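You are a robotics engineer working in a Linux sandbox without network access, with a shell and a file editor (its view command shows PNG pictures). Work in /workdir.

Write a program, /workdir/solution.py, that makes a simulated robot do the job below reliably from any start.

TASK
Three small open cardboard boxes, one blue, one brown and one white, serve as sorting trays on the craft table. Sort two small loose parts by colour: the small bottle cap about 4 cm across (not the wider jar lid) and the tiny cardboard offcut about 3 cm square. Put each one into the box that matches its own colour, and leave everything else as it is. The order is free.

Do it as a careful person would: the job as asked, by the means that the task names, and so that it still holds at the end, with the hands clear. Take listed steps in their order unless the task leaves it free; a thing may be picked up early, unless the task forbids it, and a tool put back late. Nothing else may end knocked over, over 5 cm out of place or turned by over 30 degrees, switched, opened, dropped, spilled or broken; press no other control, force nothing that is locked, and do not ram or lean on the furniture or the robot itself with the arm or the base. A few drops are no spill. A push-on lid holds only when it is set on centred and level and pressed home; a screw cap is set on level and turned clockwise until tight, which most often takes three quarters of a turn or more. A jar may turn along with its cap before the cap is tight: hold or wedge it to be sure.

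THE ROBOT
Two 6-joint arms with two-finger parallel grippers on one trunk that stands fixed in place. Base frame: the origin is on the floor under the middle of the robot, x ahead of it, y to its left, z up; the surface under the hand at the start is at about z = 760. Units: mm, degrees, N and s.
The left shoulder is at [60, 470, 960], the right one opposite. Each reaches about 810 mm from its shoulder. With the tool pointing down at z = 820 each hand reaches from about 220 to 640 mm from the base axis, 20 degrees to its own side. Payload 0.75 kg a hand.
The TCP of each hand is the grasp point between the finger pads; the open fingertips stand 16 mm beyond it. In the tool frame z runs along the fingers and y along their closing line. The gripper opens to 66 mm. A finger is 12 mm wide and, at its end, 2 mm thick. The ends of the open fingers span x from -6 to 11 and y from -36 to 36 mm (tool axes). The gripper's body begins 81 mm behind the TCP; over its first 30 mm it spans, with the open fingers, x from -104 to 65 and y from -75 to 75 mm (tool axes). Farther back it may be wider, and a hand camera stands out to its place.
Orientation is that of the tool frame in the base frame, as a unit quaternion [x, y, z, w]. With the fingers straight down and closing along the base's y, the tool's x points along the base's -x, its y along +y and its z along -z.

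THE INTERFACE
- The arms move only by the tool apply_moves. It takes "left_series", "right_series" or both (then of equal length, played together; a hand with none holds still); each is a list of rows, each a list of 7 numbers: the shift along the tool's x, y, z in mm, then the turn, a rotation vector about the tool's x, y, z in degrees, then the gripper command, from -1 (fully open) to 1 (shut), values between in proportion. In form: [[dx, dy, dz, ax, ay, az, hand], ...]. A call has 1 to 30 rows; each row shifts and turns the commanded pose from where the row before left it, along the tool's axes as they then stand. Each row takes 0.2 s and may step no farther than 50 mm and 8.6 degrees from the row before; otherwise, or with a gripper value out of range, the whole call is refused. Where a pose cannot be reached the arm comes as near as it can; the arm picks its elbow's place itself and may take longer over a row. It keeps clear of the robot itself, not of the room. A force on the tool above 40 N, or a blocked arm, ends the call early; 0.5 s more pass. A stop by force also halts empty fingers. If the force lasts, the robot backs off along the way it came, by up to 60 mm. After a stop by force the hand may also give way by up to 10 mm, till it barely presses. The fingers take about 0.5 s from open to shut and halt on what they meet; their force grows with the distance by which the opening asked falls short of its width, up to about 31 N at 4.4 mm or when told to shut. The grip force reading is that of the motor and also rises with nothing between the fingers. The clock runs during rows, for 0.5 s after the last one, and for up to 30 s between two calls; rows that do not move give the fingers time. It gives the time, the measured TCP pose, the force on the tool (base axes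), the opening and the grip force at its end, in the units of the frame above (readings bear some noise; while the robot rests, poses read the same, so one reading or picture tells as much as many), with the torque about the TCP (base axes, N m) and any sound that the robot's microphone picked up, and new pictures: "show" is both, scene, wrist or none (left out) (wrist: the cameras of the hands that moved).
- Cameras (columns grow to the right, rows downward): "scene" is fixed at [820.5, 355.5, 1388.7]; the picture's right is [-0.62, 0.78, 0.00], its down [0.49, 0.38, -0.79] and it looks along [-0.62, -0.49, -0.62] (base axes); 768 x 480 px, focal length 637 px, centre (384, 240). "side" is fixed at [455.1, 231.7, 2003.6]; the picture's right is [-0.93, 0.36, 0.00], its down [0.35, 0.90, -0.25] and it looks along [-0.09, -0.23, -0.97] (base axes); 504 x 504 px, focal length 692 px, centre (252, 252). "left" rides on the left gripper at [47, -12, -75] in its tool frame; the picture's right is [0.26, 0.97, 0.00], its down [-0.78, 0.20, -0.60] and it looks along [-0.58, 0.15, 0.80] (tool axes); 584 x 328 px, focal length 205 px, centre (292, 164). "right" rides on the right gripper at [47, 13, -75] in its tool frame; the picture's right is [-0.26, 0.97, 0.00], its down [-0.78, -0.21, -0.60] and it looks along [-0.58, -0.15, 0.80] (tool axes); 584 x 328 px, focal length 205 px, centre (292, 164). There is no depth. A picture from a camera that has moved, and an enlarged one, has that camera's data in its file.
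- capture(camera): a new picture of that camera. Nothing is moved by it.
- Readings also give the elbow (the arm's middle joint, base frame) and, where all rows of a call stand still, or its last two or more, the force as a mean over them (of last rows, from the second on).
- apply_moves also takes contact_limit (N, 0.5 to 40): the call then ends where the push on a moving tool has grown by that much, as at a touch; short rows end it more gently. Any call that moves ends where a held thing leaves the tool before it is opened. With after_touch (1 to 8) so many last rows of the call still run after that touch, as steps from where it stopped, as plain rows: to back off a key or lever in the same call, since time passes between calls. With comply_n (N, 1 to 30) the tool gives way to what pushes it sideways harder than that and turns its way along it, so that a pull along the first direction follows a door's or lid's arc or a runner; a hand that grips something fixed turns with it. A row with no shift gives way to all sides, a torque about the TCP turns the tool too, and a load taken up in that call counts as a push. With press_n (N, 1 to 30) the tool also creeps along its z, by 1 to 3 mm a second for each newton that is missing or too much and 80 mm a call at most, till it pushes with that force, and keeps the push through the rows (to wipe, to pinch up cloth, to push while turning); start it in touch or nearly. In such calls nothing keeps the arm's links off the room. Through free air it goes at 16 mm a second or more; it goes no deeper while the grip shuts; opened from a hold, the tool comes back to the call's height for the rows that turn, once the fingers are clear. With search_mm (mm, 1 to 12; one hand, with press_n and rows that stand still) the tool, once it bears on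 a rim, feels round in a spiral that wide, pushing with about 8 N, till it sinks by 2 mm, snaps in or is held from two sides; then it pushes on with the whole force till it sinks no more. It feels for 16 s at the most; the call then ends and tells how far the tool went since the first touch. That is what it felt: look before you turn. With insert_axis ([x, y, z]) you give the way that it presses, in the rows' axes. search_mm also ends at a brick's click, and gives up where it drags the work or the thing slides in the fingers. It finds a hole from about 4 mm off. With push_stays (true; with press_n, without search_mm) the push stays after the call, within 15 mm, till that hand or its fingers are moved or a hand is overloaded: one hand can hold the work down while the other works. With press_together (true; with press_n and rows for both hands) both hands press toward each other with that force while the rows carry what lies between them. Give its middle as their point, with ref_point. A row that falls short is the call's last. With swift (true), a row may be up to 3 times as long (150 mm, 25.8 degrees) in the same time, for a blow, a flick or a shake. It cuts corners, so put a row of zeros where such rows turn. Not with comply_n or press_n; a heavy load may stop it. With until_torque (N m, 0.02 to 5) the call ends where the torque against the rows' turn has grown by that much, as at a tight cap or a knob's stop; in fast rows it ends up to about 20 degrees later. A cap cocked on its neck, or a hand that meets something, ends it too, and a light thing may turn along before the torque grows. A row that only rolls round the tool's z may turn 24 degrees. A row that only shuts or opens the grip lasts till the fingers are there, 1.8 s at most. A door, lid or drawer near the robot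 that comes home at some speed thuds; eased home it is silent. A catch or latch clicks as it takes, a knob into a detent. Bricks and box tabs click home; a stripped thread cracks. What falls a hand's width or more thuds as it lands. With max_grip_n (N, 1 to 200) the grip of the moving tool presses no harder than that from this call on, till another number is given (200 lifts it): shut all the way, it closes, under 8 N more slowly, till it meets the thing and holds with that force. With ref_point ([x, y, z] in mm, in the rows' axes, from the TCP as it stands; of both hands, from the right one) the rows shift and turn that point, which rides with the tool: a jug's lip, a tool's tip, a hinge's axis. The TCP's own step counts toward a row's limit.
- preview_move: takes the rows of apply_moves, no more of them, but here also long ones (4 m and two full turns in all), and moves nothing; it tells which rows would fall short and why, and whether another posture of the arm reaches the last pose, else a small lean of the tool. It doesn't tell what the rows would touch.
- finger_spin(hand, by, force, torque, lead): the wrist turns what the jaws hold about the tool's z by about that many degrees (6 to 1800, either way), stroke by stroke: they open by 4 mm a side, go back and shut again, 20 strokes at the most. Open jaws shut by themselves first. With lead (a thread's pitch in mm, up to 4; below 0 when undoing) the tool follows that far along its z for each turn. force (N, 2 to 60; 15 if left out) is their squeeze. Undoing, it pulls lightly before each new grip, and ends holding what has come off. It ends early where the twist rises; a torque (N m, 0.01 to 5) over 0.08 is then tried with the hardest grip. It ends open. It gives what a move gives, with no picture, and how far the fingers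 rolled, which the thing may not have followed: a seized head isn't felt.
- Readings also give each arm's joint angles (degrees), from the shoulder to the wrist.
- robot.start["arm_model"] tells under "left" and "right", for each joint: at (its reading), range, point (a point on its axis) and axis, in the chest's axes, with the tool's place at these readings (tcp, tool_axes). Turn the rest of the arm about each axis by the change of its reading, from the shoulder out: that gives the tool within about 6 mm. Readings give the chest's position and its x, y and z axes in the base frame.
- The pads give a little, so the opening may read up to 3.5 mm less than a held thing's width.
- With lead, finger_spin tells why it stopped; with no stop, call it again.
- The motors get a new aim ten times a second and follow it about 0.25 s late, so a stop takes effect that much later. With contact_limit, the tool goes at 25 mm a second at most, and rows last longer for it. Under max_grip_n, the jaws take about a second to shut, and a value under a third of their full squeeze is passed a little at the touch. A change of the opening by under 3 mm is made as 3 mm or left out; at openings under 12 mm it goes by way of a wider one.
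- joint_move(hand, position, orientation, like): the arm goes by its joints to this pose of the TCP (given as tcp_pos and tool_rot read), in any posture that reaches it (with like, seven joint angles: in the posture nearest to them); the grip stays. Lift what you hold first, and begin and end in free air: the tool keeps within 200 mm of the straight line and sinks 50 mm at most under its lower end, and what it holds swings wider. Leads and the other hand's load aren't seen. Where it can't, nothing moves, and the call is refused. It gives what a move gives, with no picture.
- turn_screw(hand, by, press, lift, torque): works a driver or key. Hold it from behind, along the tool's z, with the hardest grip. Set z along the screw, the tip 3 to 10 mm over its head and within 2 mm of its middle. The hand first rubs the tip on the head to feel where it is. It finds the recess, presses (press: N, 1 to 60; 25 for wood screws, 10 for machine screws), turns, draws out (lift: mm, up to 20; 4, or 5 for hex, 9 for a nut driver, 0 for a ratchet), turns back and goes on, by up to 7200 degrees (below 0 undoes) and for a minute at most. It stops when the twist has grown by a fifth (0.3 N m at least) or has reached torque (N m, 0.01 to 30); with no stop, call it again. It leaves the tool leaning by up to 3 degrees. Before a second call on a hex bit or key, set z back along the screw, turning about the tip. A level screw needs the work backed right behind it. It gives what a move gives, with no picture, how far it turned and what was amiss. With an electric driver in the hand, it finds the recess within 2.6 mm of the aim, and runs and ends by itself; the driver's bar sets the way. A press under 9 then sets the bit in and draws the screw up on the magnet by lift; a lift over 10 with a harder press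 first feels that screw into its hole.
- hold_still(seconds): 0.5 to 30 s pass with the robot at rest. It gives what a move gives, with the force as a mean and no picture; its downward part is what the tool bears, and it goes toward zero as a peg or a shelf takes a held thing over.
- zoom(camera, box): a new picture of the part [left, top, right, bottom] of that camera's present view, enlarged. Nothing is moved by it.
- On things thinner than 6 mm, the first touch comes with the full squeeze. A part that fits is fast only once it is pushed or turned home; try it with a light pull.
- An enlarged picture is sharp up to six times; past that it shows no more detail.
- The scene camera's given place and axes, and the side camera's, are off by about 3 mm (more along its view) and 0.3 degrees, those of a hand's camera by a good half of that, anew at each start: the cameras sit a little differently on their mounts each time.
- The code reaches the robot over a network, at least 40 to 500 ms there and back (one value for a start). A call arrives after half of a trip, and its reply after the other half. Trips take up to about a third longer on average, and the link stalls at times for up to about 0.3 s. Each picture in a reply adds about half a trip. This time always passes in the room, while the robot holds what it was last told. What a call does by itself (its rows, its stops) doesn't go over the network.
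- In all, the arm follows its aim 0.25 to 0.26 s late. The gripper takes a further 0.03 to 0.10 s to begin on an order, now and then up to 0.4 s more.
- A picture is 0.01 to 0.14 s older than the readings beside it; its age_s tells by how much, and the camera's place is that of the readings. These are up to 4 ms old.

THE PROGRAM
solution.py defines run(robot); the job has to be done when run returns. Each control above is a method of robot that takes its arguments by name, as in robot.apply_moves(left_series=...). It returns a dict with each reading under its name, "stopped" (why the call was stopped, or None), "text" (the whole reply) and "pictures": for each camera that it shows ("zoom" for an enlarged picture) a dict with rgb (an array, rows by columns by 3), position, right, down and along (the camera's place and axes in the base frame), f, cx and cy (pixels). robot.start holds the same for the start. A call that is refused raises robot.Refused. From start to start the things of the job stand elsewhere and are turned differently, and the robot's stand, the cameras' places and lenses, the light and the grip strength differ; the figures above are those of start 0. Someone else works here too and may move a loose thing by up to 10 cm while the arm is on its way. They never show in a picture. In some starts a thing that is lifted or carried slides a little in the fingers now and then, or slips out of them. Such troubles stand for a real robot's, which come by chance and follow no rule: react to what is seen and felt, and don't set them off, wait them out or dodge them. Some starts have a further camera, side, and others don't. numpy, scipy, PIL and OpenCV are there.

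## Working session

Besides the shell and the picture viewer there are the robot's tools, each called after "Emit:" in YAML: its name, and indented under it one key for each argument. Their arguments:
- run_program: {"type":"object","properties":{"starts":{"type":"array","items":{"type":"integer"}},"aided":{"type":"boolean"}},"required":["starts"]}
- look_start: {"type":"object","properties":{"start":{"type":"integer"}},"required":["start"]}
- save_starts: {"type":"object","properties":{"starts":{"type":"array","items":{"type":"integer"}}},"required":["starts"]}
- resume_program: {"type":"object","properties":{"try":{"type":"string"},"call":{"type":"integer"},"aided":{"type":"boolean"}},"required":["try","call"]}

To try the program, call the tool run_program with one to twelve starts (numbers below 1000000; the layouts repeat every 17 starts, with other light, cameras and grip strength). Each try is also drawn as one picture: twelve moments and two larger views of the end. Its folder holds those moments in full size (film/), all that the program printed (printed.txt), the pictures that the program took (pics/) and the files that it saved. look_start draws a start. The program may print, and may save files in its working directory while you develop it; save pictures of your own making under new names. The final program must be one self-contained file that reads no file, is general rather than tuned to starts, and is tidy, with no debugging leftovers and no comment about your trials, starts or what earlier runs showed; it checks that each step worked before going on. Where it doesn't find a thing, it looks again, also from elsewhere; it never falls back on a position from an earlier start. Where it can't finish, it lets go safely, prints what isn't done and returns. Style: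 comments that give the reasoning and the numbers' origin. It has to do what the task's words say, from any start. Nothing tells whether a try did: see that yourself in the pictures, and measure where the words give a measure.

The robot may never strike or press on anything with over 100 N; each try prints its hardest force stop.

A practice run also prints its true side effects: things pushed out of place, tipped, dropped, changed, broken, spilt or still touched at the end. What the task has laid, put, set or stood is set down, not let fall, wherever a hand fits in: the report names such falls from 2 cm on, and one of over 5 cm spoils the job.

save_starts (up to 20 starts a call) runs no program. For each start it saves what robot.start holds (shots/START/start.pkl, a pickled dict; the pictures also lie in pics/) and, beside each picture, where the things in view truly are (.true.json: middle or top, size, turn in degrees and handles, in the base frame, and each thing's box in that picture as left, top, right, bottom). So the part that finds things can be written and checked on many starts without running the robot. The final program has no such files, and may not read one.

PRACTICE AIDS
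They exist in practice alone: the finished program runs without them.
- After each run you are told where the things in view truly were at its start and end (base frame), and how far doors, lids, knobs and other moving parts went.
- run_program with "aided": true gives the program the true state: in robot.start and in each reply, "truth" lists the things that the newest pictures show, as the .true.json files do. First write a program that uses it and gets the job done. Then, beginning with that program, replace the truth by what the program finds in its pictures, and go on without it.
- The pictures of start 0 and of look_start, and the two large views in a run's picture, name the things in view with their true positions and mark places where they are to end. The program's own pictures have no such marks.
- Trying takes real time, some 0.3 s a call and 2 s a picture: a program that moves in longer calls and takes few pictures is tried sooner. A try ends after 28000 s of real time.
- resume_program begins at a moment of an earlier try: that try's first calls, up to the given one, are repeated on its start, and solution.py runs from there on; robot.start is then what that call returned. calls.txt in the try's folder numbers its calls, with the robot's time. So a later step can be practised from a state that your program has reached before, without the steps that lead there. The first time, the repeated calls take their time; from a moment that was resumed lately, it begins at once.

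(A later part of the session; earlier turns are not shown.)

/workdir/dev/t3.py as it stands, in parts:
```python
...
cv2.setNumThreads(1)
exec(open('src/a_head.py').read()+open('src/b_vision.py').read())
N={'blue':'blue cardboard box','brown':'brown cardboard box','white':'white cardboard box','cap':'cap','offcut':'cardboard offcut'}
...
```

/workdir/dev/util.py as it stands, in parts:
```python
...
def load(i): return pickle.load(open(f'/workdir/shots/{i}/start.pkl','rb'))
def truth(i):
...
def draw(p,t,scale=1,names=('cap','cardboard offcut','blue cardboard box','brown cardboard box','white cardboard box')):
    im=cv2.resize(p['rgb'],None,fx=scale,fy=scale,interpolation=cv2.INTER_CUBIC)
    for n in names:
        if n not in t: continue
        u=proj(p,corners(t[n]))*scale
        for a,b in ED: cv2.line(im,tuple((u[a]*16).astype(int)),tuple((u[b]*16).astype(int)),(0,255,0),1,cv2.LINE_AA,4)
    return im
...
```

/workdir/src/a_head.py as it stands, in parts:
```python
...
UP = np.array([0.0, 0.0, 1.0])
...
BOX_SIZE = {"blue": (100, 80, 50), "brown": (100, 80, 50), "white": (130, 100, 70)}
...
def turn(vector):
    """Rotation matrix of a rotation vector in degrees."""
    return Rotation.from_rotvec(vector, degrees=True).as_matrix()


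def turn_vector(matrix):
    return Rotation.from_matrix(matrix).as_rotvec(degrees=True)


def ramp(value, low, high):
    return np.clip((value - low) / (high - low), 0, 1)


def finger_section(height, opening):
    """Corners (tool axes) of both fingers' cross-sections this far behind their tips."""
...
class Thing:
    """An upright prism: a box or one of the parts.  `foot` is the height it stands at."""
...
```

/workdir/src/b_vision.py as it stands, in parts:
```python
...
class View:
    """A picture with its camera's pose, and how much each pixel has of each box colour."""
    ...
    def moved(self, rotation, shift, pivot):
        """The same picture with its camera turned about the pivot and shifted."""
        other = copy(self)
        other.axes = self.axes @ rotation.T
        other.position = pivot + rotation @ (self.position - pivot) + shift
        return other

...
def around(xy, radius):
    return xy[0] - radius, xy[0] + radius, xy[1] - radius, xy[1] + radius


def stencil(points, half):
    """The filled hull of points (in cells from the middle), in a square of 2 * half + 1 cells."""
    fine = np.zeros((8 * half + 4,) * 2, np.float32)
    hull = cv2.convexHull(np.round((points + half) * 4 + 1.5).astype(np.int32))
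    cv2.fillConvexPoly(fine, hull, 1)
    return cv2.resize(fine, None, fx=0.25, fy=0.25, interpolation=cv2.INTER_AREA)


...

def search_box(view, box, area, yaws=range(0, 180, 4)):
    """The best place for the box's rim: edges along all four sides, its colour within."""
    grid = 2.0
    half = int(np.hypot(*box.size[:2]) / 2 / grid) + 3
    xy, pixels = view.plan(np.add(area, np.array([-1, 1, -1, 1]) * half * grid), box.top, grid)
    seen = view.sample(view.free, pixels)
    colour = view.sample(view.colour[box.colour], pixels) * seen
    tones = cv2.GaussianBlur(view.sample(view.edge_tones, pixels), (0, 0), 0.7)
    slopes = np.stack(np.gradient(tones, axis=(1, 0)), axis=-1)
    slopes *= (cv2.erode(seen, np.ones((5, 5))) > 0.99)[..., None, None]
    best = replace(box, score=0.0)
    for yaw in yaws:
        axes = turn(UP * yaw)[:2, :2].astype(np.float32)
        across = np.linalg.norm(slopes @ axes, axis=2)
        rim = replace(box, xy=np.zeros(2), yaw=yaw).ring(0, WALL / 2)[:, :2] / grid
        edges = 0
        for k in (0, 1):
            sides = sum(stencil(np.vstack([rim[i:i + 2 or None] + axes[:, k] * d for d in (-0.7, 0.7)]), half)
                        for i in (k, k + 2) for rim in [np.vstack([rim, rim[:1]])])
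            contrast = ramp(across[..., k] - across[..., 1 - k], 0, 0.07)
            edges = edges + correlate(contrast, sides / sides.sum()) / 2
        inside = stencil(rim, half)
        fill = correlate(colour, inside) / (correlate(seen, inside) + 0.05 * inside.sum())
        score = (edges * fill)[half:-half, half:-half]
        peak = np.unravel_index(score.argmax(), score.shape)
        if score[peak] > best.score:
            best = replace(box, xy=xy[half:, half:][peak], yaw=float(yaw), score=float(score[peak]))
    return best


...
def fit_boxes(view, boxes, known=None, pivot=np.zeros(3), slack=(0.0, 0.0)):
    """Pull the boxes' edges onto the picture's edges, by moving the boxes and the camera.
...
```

```bash
cd /workdir; python3 - <<'E'
s=open('src/b_vision.py').read()
s=s.replace("""            sides = sum(stencil(np.vstack([rim[i:i + 2 or None] + axes[:, k] * d for d in (-0.7, 0.7)]), half)
                        for i in (k, k + 2) for rim in [np.vstack([rim, rim[:1]])])
""","""            side = stencil(np.vstack([rim[k:k + 2] + axes[:, k] * d for d in (-0.7, 0.7)]), half)
            sides = side + side[::-1, ::-1]
""")
open('src/b_vision.py','w').write(s)
E
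time OMP_NUM_THREADS=1 python3 dev/t3.py scene
```

```text
   4 bl 0.88 0.94   5   0  br 0.87 0.88   5  -0  wh 0.43 0.31 595  -1! | 0.72   4  | 0.65   3  -8 9.8
   6 bl 0.91 0.91   4   1  br 0.88 0.97   2  -0  wh 0.16 0.44 631   1! | 0.79   4  | 0.69   3  -4 7.2
  13 bl 0.84 0.75  13   0  br 0.85 0.56  16  -0  wh 0.51 0.39  24  89! | 0.66  12  | 0.76  14  -1 11.3
  16 bl 0.88 0.75   1   1  br 0.88 0.97   1   1  wh 0.32 0.31 686   1! | 0.75   2  | 0.71   1  -2 7.2
 107 bl 0.71 0.69   3  -0  br 0.84 1.00   2  -0  wh 0.21 0.25 596  57! | 0.78   2  | 0.69   2  -6 10.9
 116 bl 0.90 0.86   3  -0  br 0.91 0.91   3   0  wh 0.82 0.94   2  -0  | 0.67   3  | 0.40 569!  0 10.4
 136 bl 0.88 0.88   8   0  br 0.86 0.75   9   1  wh 0.38 0.38 734  89! | 0.79   7  | 0.67  10  -4 8.8
blue [0.71 0.79 0.82 0.88 0.93]
bluefit [0.57 0.75 0.75 0.91 1.  ]
brown [0.72 0.77 0.82 0.87 0.92]
brownfit [0.56 0.63 0.71 0.84 1.  ]
white [0.36 0.54 0.66 0.79 0.89]
whitefit [0.22 0.42 0.53 0.81 1.  ]
cap [0.43 0.52 0.59 0.7  0.79]
offcut [0.1  0.25 0.55 0.71 0.79]
real	6m0.937s
user	11m33.544s
sys	0m1.286s
```

```bash
cd /workdir; python3 - <<'E'
s=open('src/b_vision.py').read()
s=s.replace("""    slopes = np.stack(np.gradient(tones, axis=(1, 0)), axis=-1)
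    slopes *= (cv2.erode(seen, np.ones((5, 5))) > 0.99)[..., None, None]
""","""    dy, dx = np.gradient(tones, axis=(0, 1)) * (cv2.erode(seen, np.ones((5, 5))) > 0.99)[..., None]
    xx, yy, xy2 = (dx * dx).sum(axis=2), (dy * dy).sum(axis=2), 2 * (dx * dy).sum(axis=2)
""")
s=s.replace("""        axes = turn(UP * yaw)[:2, :2].astype(np.float32)
        across = np.linalg.norm(slopes @ axes, axis=2)
""","""        axes = turn(UP * yaw)[:2, :2].astype(np.float32)
        slope = [np.sqrt(np.abs(c * c * xx + c * s * xy2 + s * s * yy)) for c, s in axes.T]
""")
s=s.replace("ramp(across[..., k] - across[..., 1 - k], 0, 0.07)","ramp(slope[k] - slope[1 - k], 0, 0.07)")
s=s.replace("""    grid = 2.0
    half = int(np.hypot(*box.size[:2]) / 2 / grid) + 3""","""    grid = 2.5
    half = int(np.hypot(*box.size[:2]) / 2 / grid) + 3""")
s=s.replace("range(0, 180, 4)","range(0, 180, 5)")
open('src/b_vision.py','w').write(s)
E
cat > dev/t5.py <<'E'
import sys,time; sys.path.insert(0,'dev')
from util import *
exec(open('src/a_head.py').read()+open('src/b_vision.py').read())
N={'blue':'blue cardboard box','brown':'brown cardboard box','white':'white cardboard box','cap':'cap','offcut':'cardboard offcut'}
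def wview(L,side):
    R=Rotation.from_quat(L[side+'_tool_rot']).as_matrix(); p=np.array(L[side+'_tcp_pos'])
    f=np.concatenate([finger_section(h,L[side+'_width']) for h in (0,59,72)],axis=1)
    return View(L['pictures'][side],f@R.T+p),p,R
def reg(L,side,t):
    v,p,R=wview(L,side)
    known={c:Thing('box',c,BOX_SIZE[c],np.array(t[N[c]]['centre'][:2]),t[N[c]]['yaw']) for c in BOX_SIZE}
    found=[search_box(v,b,around(b.xy,70),b.yaw+np.arange(-12,13,3)) for b in known.values()]
    sc=[round(b.score,2) for b in found]
    found=[b for b in found if b.score>0.3]
    if not found: return v,None,sc
    Rr,sh,bs=fit_boxes(v,found,known,p,(8,4))
    return v.moved(Rr,sh,p),(np.round(turn_vector(Rr),1),np.round(sh,1),[(b.colour[:2],round(float(b.score),2)) for b in bs]),sc
def vis(v,t):
    p=dict(rgb=(v.rgb*(0.5+0.5*v.free[...,None])+(1-v.free[...,None])*[60,0,0]).astype(np.uint8),position=v.position,right=v.axes[0],down=v.axes[1],along=v.axes[2],f=v.focal,cx=v.centre[0],cy=v.centre[1])
    return draw(p,t)
if __name__=='__main__':
  ims=[]
  for run,st in (('003_start20',20),('004_start19',19)):
    LOG=pickle.load(open(f'runs/{run}/log.pkl','rb')); t=truth(st)
    for k,L in LOG:
        if 'left' in L.get('pictures',{}) and 'left_tcp_pos' in L:
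            t0=time.time(); v,r,sc=reg(L,'left',t)
            print(k,r,sc,round(time.time()-t0,1))
            if k[0]=='v' and st==19: ims.append(vis(v,t))
  cv2.imwrite('dev/m0.png',np.vstack([np.hstack([ims[i] for i in r]) for r in ((0,5),(6,8),(9,10))])[...,::-1])
E
python3 dev/t5.py | sed 's/array//g'
```

```text
start (([ 2.5, -1.2, -1.2]), ([0.6, 7.3, 5.4]), [('br', 0.64)]) [0.0, 0.51, 0.02] 0.3
a (([ 2.7, -1.3, -2.1]), ([1.8, 3.6, 2.4]), [('br', 0.94)]) [0.12, 0.83, 0.02] 0.2
f0_-1 (([ 2.8, -1.2, -2.1]), ([1.9, 3.6, 2.5]), [('br', 0.91)]) [0.12, 0.77, 0.01] 0.2
f0_-0.2 (([ 2.8, -1.2, -2.2]), ([1.8, 3.6, 2.8]), [('br', 0.78)]) [0.17, 0.64, 0.02] 0.2
f0_1 (([ 2.7, -0.9, -2.2]), ([3. , 4.6, 0.1]), [('bl', 0.72), ('br', 0.5)]) [0.57, 0.4, 0.07] 0.3
f-90_-0.2 (([ 3.2, -1.1, -2. ]), ([1.8, 4. , 2.9]), [('bl', 0.57), ('br', 0.61), ('wh', 0.84)]) [0.46, 0.59, 0.66] 0.3
f-90_-1 (([ 3.1, -1.2, -2.4]), ([2.2, 3.7, 1.9]), [('bl', 0.89), ('br', 0.61), ('wh', 0.71)]) [0.75, 0.58, 0.65] 0.4
v(330, 115, 950) (([ 2.7, -1.4, -2.3]), ([2.1, 4.9, 1.1]), [('br', 0.71)]) [0.0, 0.57, 0.0] 0.2
v(330, 115, 880) (([ 2.8, -1.2, -2.8]), ([1.9, 3.4, 0.5]), [('br', 0.68)]) [0.0, 0.59, 0.0] 0.2
v(330, 115, 840) (([ 2.3, -1. , -3.2]), ([ 2.1,  2.9, -0.2]), [('br', 0.75)]) [0.0, 0.62, 0.0] 0.2
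v(300, 115, 880) (([ 2.8, -1. , -2.9]), ([1. , 1.9, 1.3]), [('br', 0.75)]) [0.0, 0.7, 0.0] 0.2
v(330, 115, 880) (([ 2.4, -1.2, -3.1]), ([2.1, 4.2, 0.3]), [('br', 0.68)]) [0.0, 0.59, 0.0] 0.2
v(330, 85, 880) (([ 2.6, -1.2, -2.7]), ([2.1, 3.2, 0.9]), [('br', 1.0)]) [0.0, 0.8, 0.0] 0.2
v(330, 115, 880) (([ 2.5, -1.1, -3. ]), ([2.1, 3.4, 0.3]), [('br', 0.68)]) [0.0, 0.62, 0.0] 0.2
start (([-1.2, -3.1,  0.8]), ([-4.5, -1.8,  1.9]), [('br', 0.75)]) [0.24, 0.68, 0.09] 0.2
v(380, 60, 1000)0 (([-0.6, -3. ,  1. ]), ([-6.2, -8.2,  1.3]), [('bl', 0.5), ('br', 0.84)]) [0.38, 0.67, 0.29] 0.2
v(340, 60, 940)0 (([-0.2, -2.8,  0.6]), ([ -4.3, -10. ,  -2.3]), [('br', 0.56)]) [0.21, 0.44, 0.05] 0.2
v(340, 100, 940)0 (([-0.6, -3.4,  0.2]), ([-6.9, -7.7, -1.6]), [('br', 0.84)]) [0.0, 0.66, 0.03] 0.2
v(380, 60, 940)0 (([-0.4, -2.1,  0.8]), ([-1.7, -9.1, -0.5]), [('br', 0.56)]) [0.19, 0.39, 0.12] 0.2
v(340, 60, 940)0 (([-0.4, -2.8,  0.6]), ([-4.7, -9.5, -2.2]), [('br', 0.56)]) [0.22, 0.46, 0.05] 0.2
v(340, 60, 940)-45 (([-0.9, -3.2,  0.6]), ([-5. , -6.1, -1.9]), [('bl', 1.0), ('br', 0.59)]) [0.72, 0.41, 0.28] 0.2
v(340, 60, 940)45 (([-0.7, -3.2,  0.3]), ([-7.2, -9.8, -2.4]), [('br', 0.94)]) [0.24, 0.79, 0.0] 0.2
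v(340, 60, 940)0 (([-0.4, -2.8,  0.5]), ([-4.7, -9.3, -1.8]), [('br', 0.56)]) [0.21, 0.47, 0.06] 0.2
v(330, 60, 880)0 (([-0.4, -2.6,  0.3]), ([-4.4, -8.9, -3.1]), [('br', 0.56)]) [0.23, 0.44, 0.01] 0.2
v(330, 60, 840)0 (([-0.5, -2.5,  0.3]), ([-4.4, -8.7, -2.8]), [('br', 0.56)]) [0.23, 0.41, 0.0] 0.2
v(330, 60, 810)0 (([-0.2, -2.3,  0.7]), ([-3.3, -9.7, -3. ]), [('br', 0.56)]) [0.24, 0.36, 0.03] 0.2
```

View /workdir/dev/m0.png

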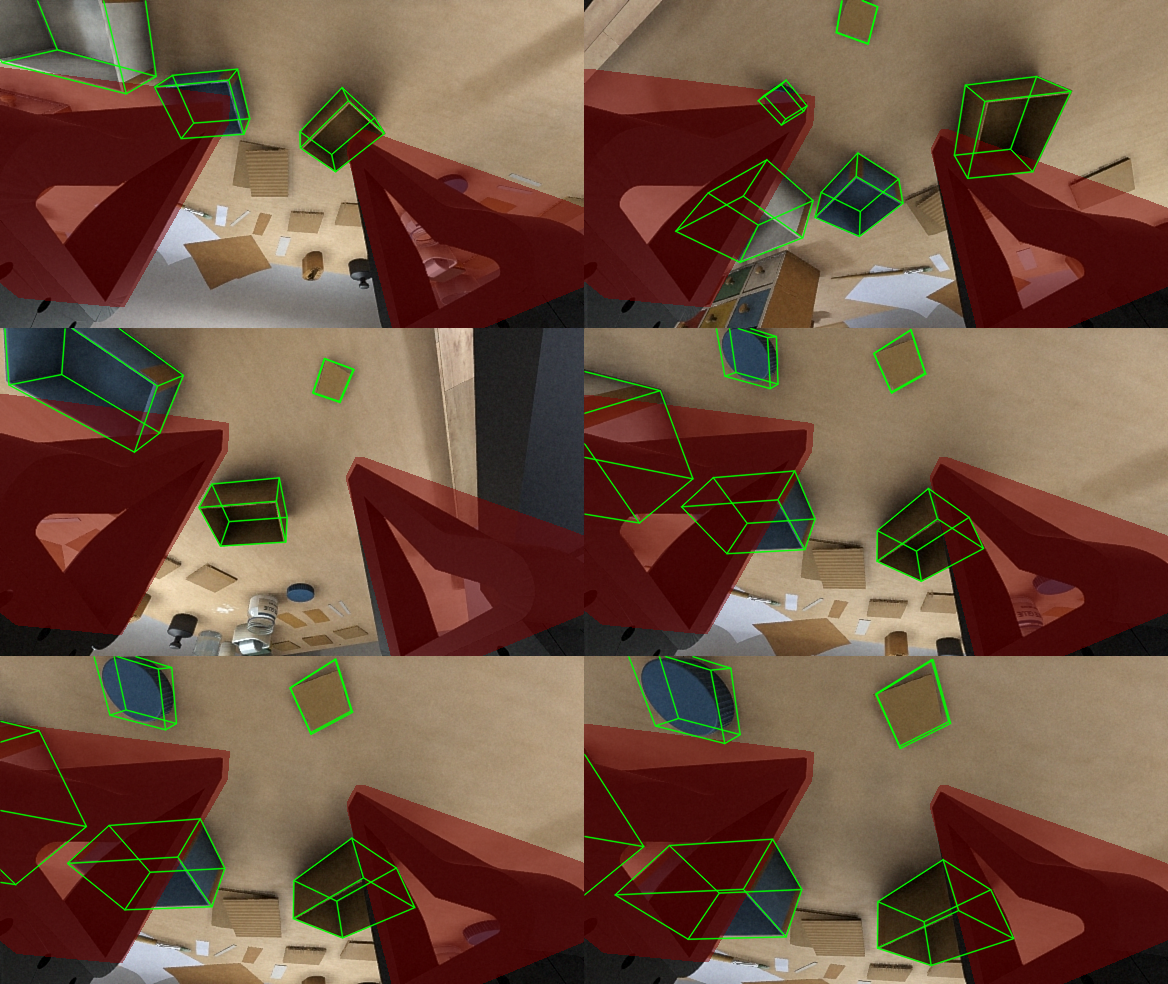

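```bash
cd /workdir; cat > dev/t6.py <<'E'
import sys,time; sys.path.insert(0,'dev')
from util import *
from scipy.spatial.transform import Rotation as Rot
from scipy.optimize import least_squares
LOG=pickle.load(open(sys.argv[1]+'/log.pkl','rb'))
M=LOG[0][1]['arm_model']
def fk(m,q):
    R=np.eye(3);t=np.zeros(3)
    for a,p,d in zip(m['axis'],m['point'],np.array(q)-m['at']):
        r=Rot.from_rotvec(np.array(a)*d,degrees=True).as_matrix(); p=np.array(p)
        t=t+R@(p-r@p); R=R@r
    return R@np.array(m['tcp'])+t+[0,0,960],R@np.array(m['tool_axes']).T
def ik(m,p,R,q0):
    def f(q):
        a,B=fk(m,q); return np.r_[a-p,Rot.from_matrix(B@R.T).as_rotvec()*300,(q[2]-q0[2])]
    return least_squares(f,q0).x
prev={}
for k,L in LOG:
    if 'cmd' not in L: continue
    h=L['hand']; q=np.array(L[h+'_joint angles'])
    qm=ik(M[h],np.array(L[h+'_tcp_pos']),Rot.from_quat(L[h+'_tool_rot']).as_matrix(),q)
    qc=ik(M[h],*L['cmd'],q)
    d=qc-prev.get(h,qc); prev[h]=qc
    I=[0,1,3,4,5,6]
    if k[0] in 'du' and k[1]=='7' and int(k[1:])%8==1: continue
    print(f'{k[:18]:18s}',''.join('+' if x>.05 else '-' if x<-.05 else '.' for x in d[I]),' '.join(f'{x:5.2f}' for x in (qm-qc)[I]))
E
python3 dev/t6.py runs/004_start19 | head -56
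```

```text
park               ...... -0.09  1.28 -1.28  0.26  1.01 -0.05
park               ...... -0.06  1.03 -0.83  0.16  0.24 -0.15
x                  ++-.-+ -0.23 -0.11 -0.52 -0.08  0.88 -0.23
prof0              +-+--+ -0.19  1.23 -0.50  1.11  0.65 -1.27
prof1              ...-.- -0.08  1.08 -0.27  0.74  0.31 -0.89
x                  -+-+++  0.33 -0.17 -0.35 -0.32  0.69 -0.14
v(380, 60, 1000)0  ++-.++  0.00 -0.70  0.76 -0.39  0.07 -0.15
v(340, 60, 940)0   +-+.-+ -0.13  1.90 -0.61 -0.32  0.99 -0.19
v(340, 100, 940)0  --+.--  0.26  1.85 -0.72 -0.19  1.02  0.19
v(380, 60, 940)0   -+-.+-  0.20 -0.21 -0.34 -0.39  0.68  0.12
v(340, 60, 940)0   +-+.-+ -0.22  2.17 -0.89 -0.23  1.07 -0.30
v(340, 60, 940)-45 .....- -0.17  2.00 -0.45 -0.15  0.73  0.19
v(340, 60, 940)45  ....-+ -0.05  1.91 -0.47 -0.12  0.76 -0.36
v(340, 60, 940)0   .....- -0.04  1.82 -0.44 -0.15  0.88  0.44
v(330, 60, 880)0   +++.-+ -0.16 -0.39 -0.19 -0.30  0.80 -0.18
v(330, 60, 840)0   .++.-. -0.16 -0.89 -0.01 -0.21  0.78 -0.18
v(330, 60, 810)0   .++.-. -0.15 -0.90 -0.06 -0.22  0.83 -0.16
d805               .++.-. -0.15 -0.81 -0.13 -0.22  0.81 -0.16
d801               .++.-. -0.16 -0.70 -0.13 -0.18  0.86 -0.18
d797               .++.-. -0.12 -0.79 -0.18 -0.22  0.85 -0.23
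d789               .++.-. -0.12 -0.78 -0.27 -0.23  0.92 -0.23
d781               .++.-. -0.12 -0.76 -0.09 -0.23  0.72 -0.22
d773               .+..-. -0.09 -0.69 -0.16 -0.31  0.82 -0.15
d765               .+..-. -0.08 -1.54 -0.13 -0.35  1.49  0.00
d757               .+..-. -0.09 -2.47 -0.15 -0.35  2.43 -0.01
u765               .-..+. -0.09 -1.53 -0.15 -0.35  1.50  0.11
u773               .-..+. -0.08 -0.65 -0.06 -0.35  0.52  0.11
u781               .-..+. -0.08  0.23  0.00 -0.34  0.40 -0.00
u789               .--.+. -0.08  1.04  0.20 -0.33  0.22 -0.01
u797               .--.+. -0.07  1.81  0.19 -0.32  0.29  0.11
up                 .--.+. -0.08  1.76  0.58 -0.35  0.21  0.09
dn                 .++.-. -0.07 -0.17 -0.17 -0.29  0.72 -0.05
y62                --+.--  0.06  0.08 -0.12 -0.33  0.68  0.11
y64                --+.--  0.12  0.39 -0.33 -0.29  0.74  0.16
y66                --+.--  0.15  0.67 -0.32 -0.22  0.76  0.15
y68                --+.--  0.24  0.85 -0.39 -0.30  0.75  0.28
y70                --+.--  0.17  1.18 -0.36 -0.38  0.89  0.25
y68                ++-.++  0.03  0.91  0.12 -0.38  0.69  0.11
y66                ++-.++ -0.08  0.53  0.39 -0.30  0.28 -0.04
y64                ++-.++ -0.17  0.29  0.31 -0.37  0.29 -0.10
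y62                ++-.++ -0.14  0.02  0.39 -0.29  0.38 -0.10
y60                ++-.++ -0.14 -0.26  0.39 -0.29  0.26 -0.11
x332               -+-.+-  0.09 -0.45  0.45 -0.33  0.22  0.14
x334               -+-.+-  0.18 -0.60  0.34 -0.36  0.32  0.25
x336               -+-.+-  0.21 -0.53  0.32 -0.36  0.27  0.27
x338               -+-.+-  0.18 -0.61  0.34 -0.36  0.33  0.36
x340               -+-.+-  0.15 -0.57  0.29 -0.36  0.34  0.33
x338               +-+.-+ -0.06 -0.35 -0.12 -0.36  0.53  0.12
x336               +-+.-+ -0.15 -0.13 -0.48 -0.33  0.83 -0.11
x334               +-+.-+ -0.20  0.06 -0.43 -0.26  0.92 -0.19
x332               +-+.-+ -0.28  0.25 -0.25 -0.19  0.86 -0.30
x330               +-+.-+ -0.12  0.43 -0.35 -0.25  0.87 -0.11
cl                 .++.-. -0.10 -5.79 -0.39 -0.37  6.24 -0.13
z                  ...... -0.10 -5.81 -0.40 -0.37  6.27 -0.13
up30               ...... -0.11 -7.61 -1.07 -0.39 10.24 -0.15
```

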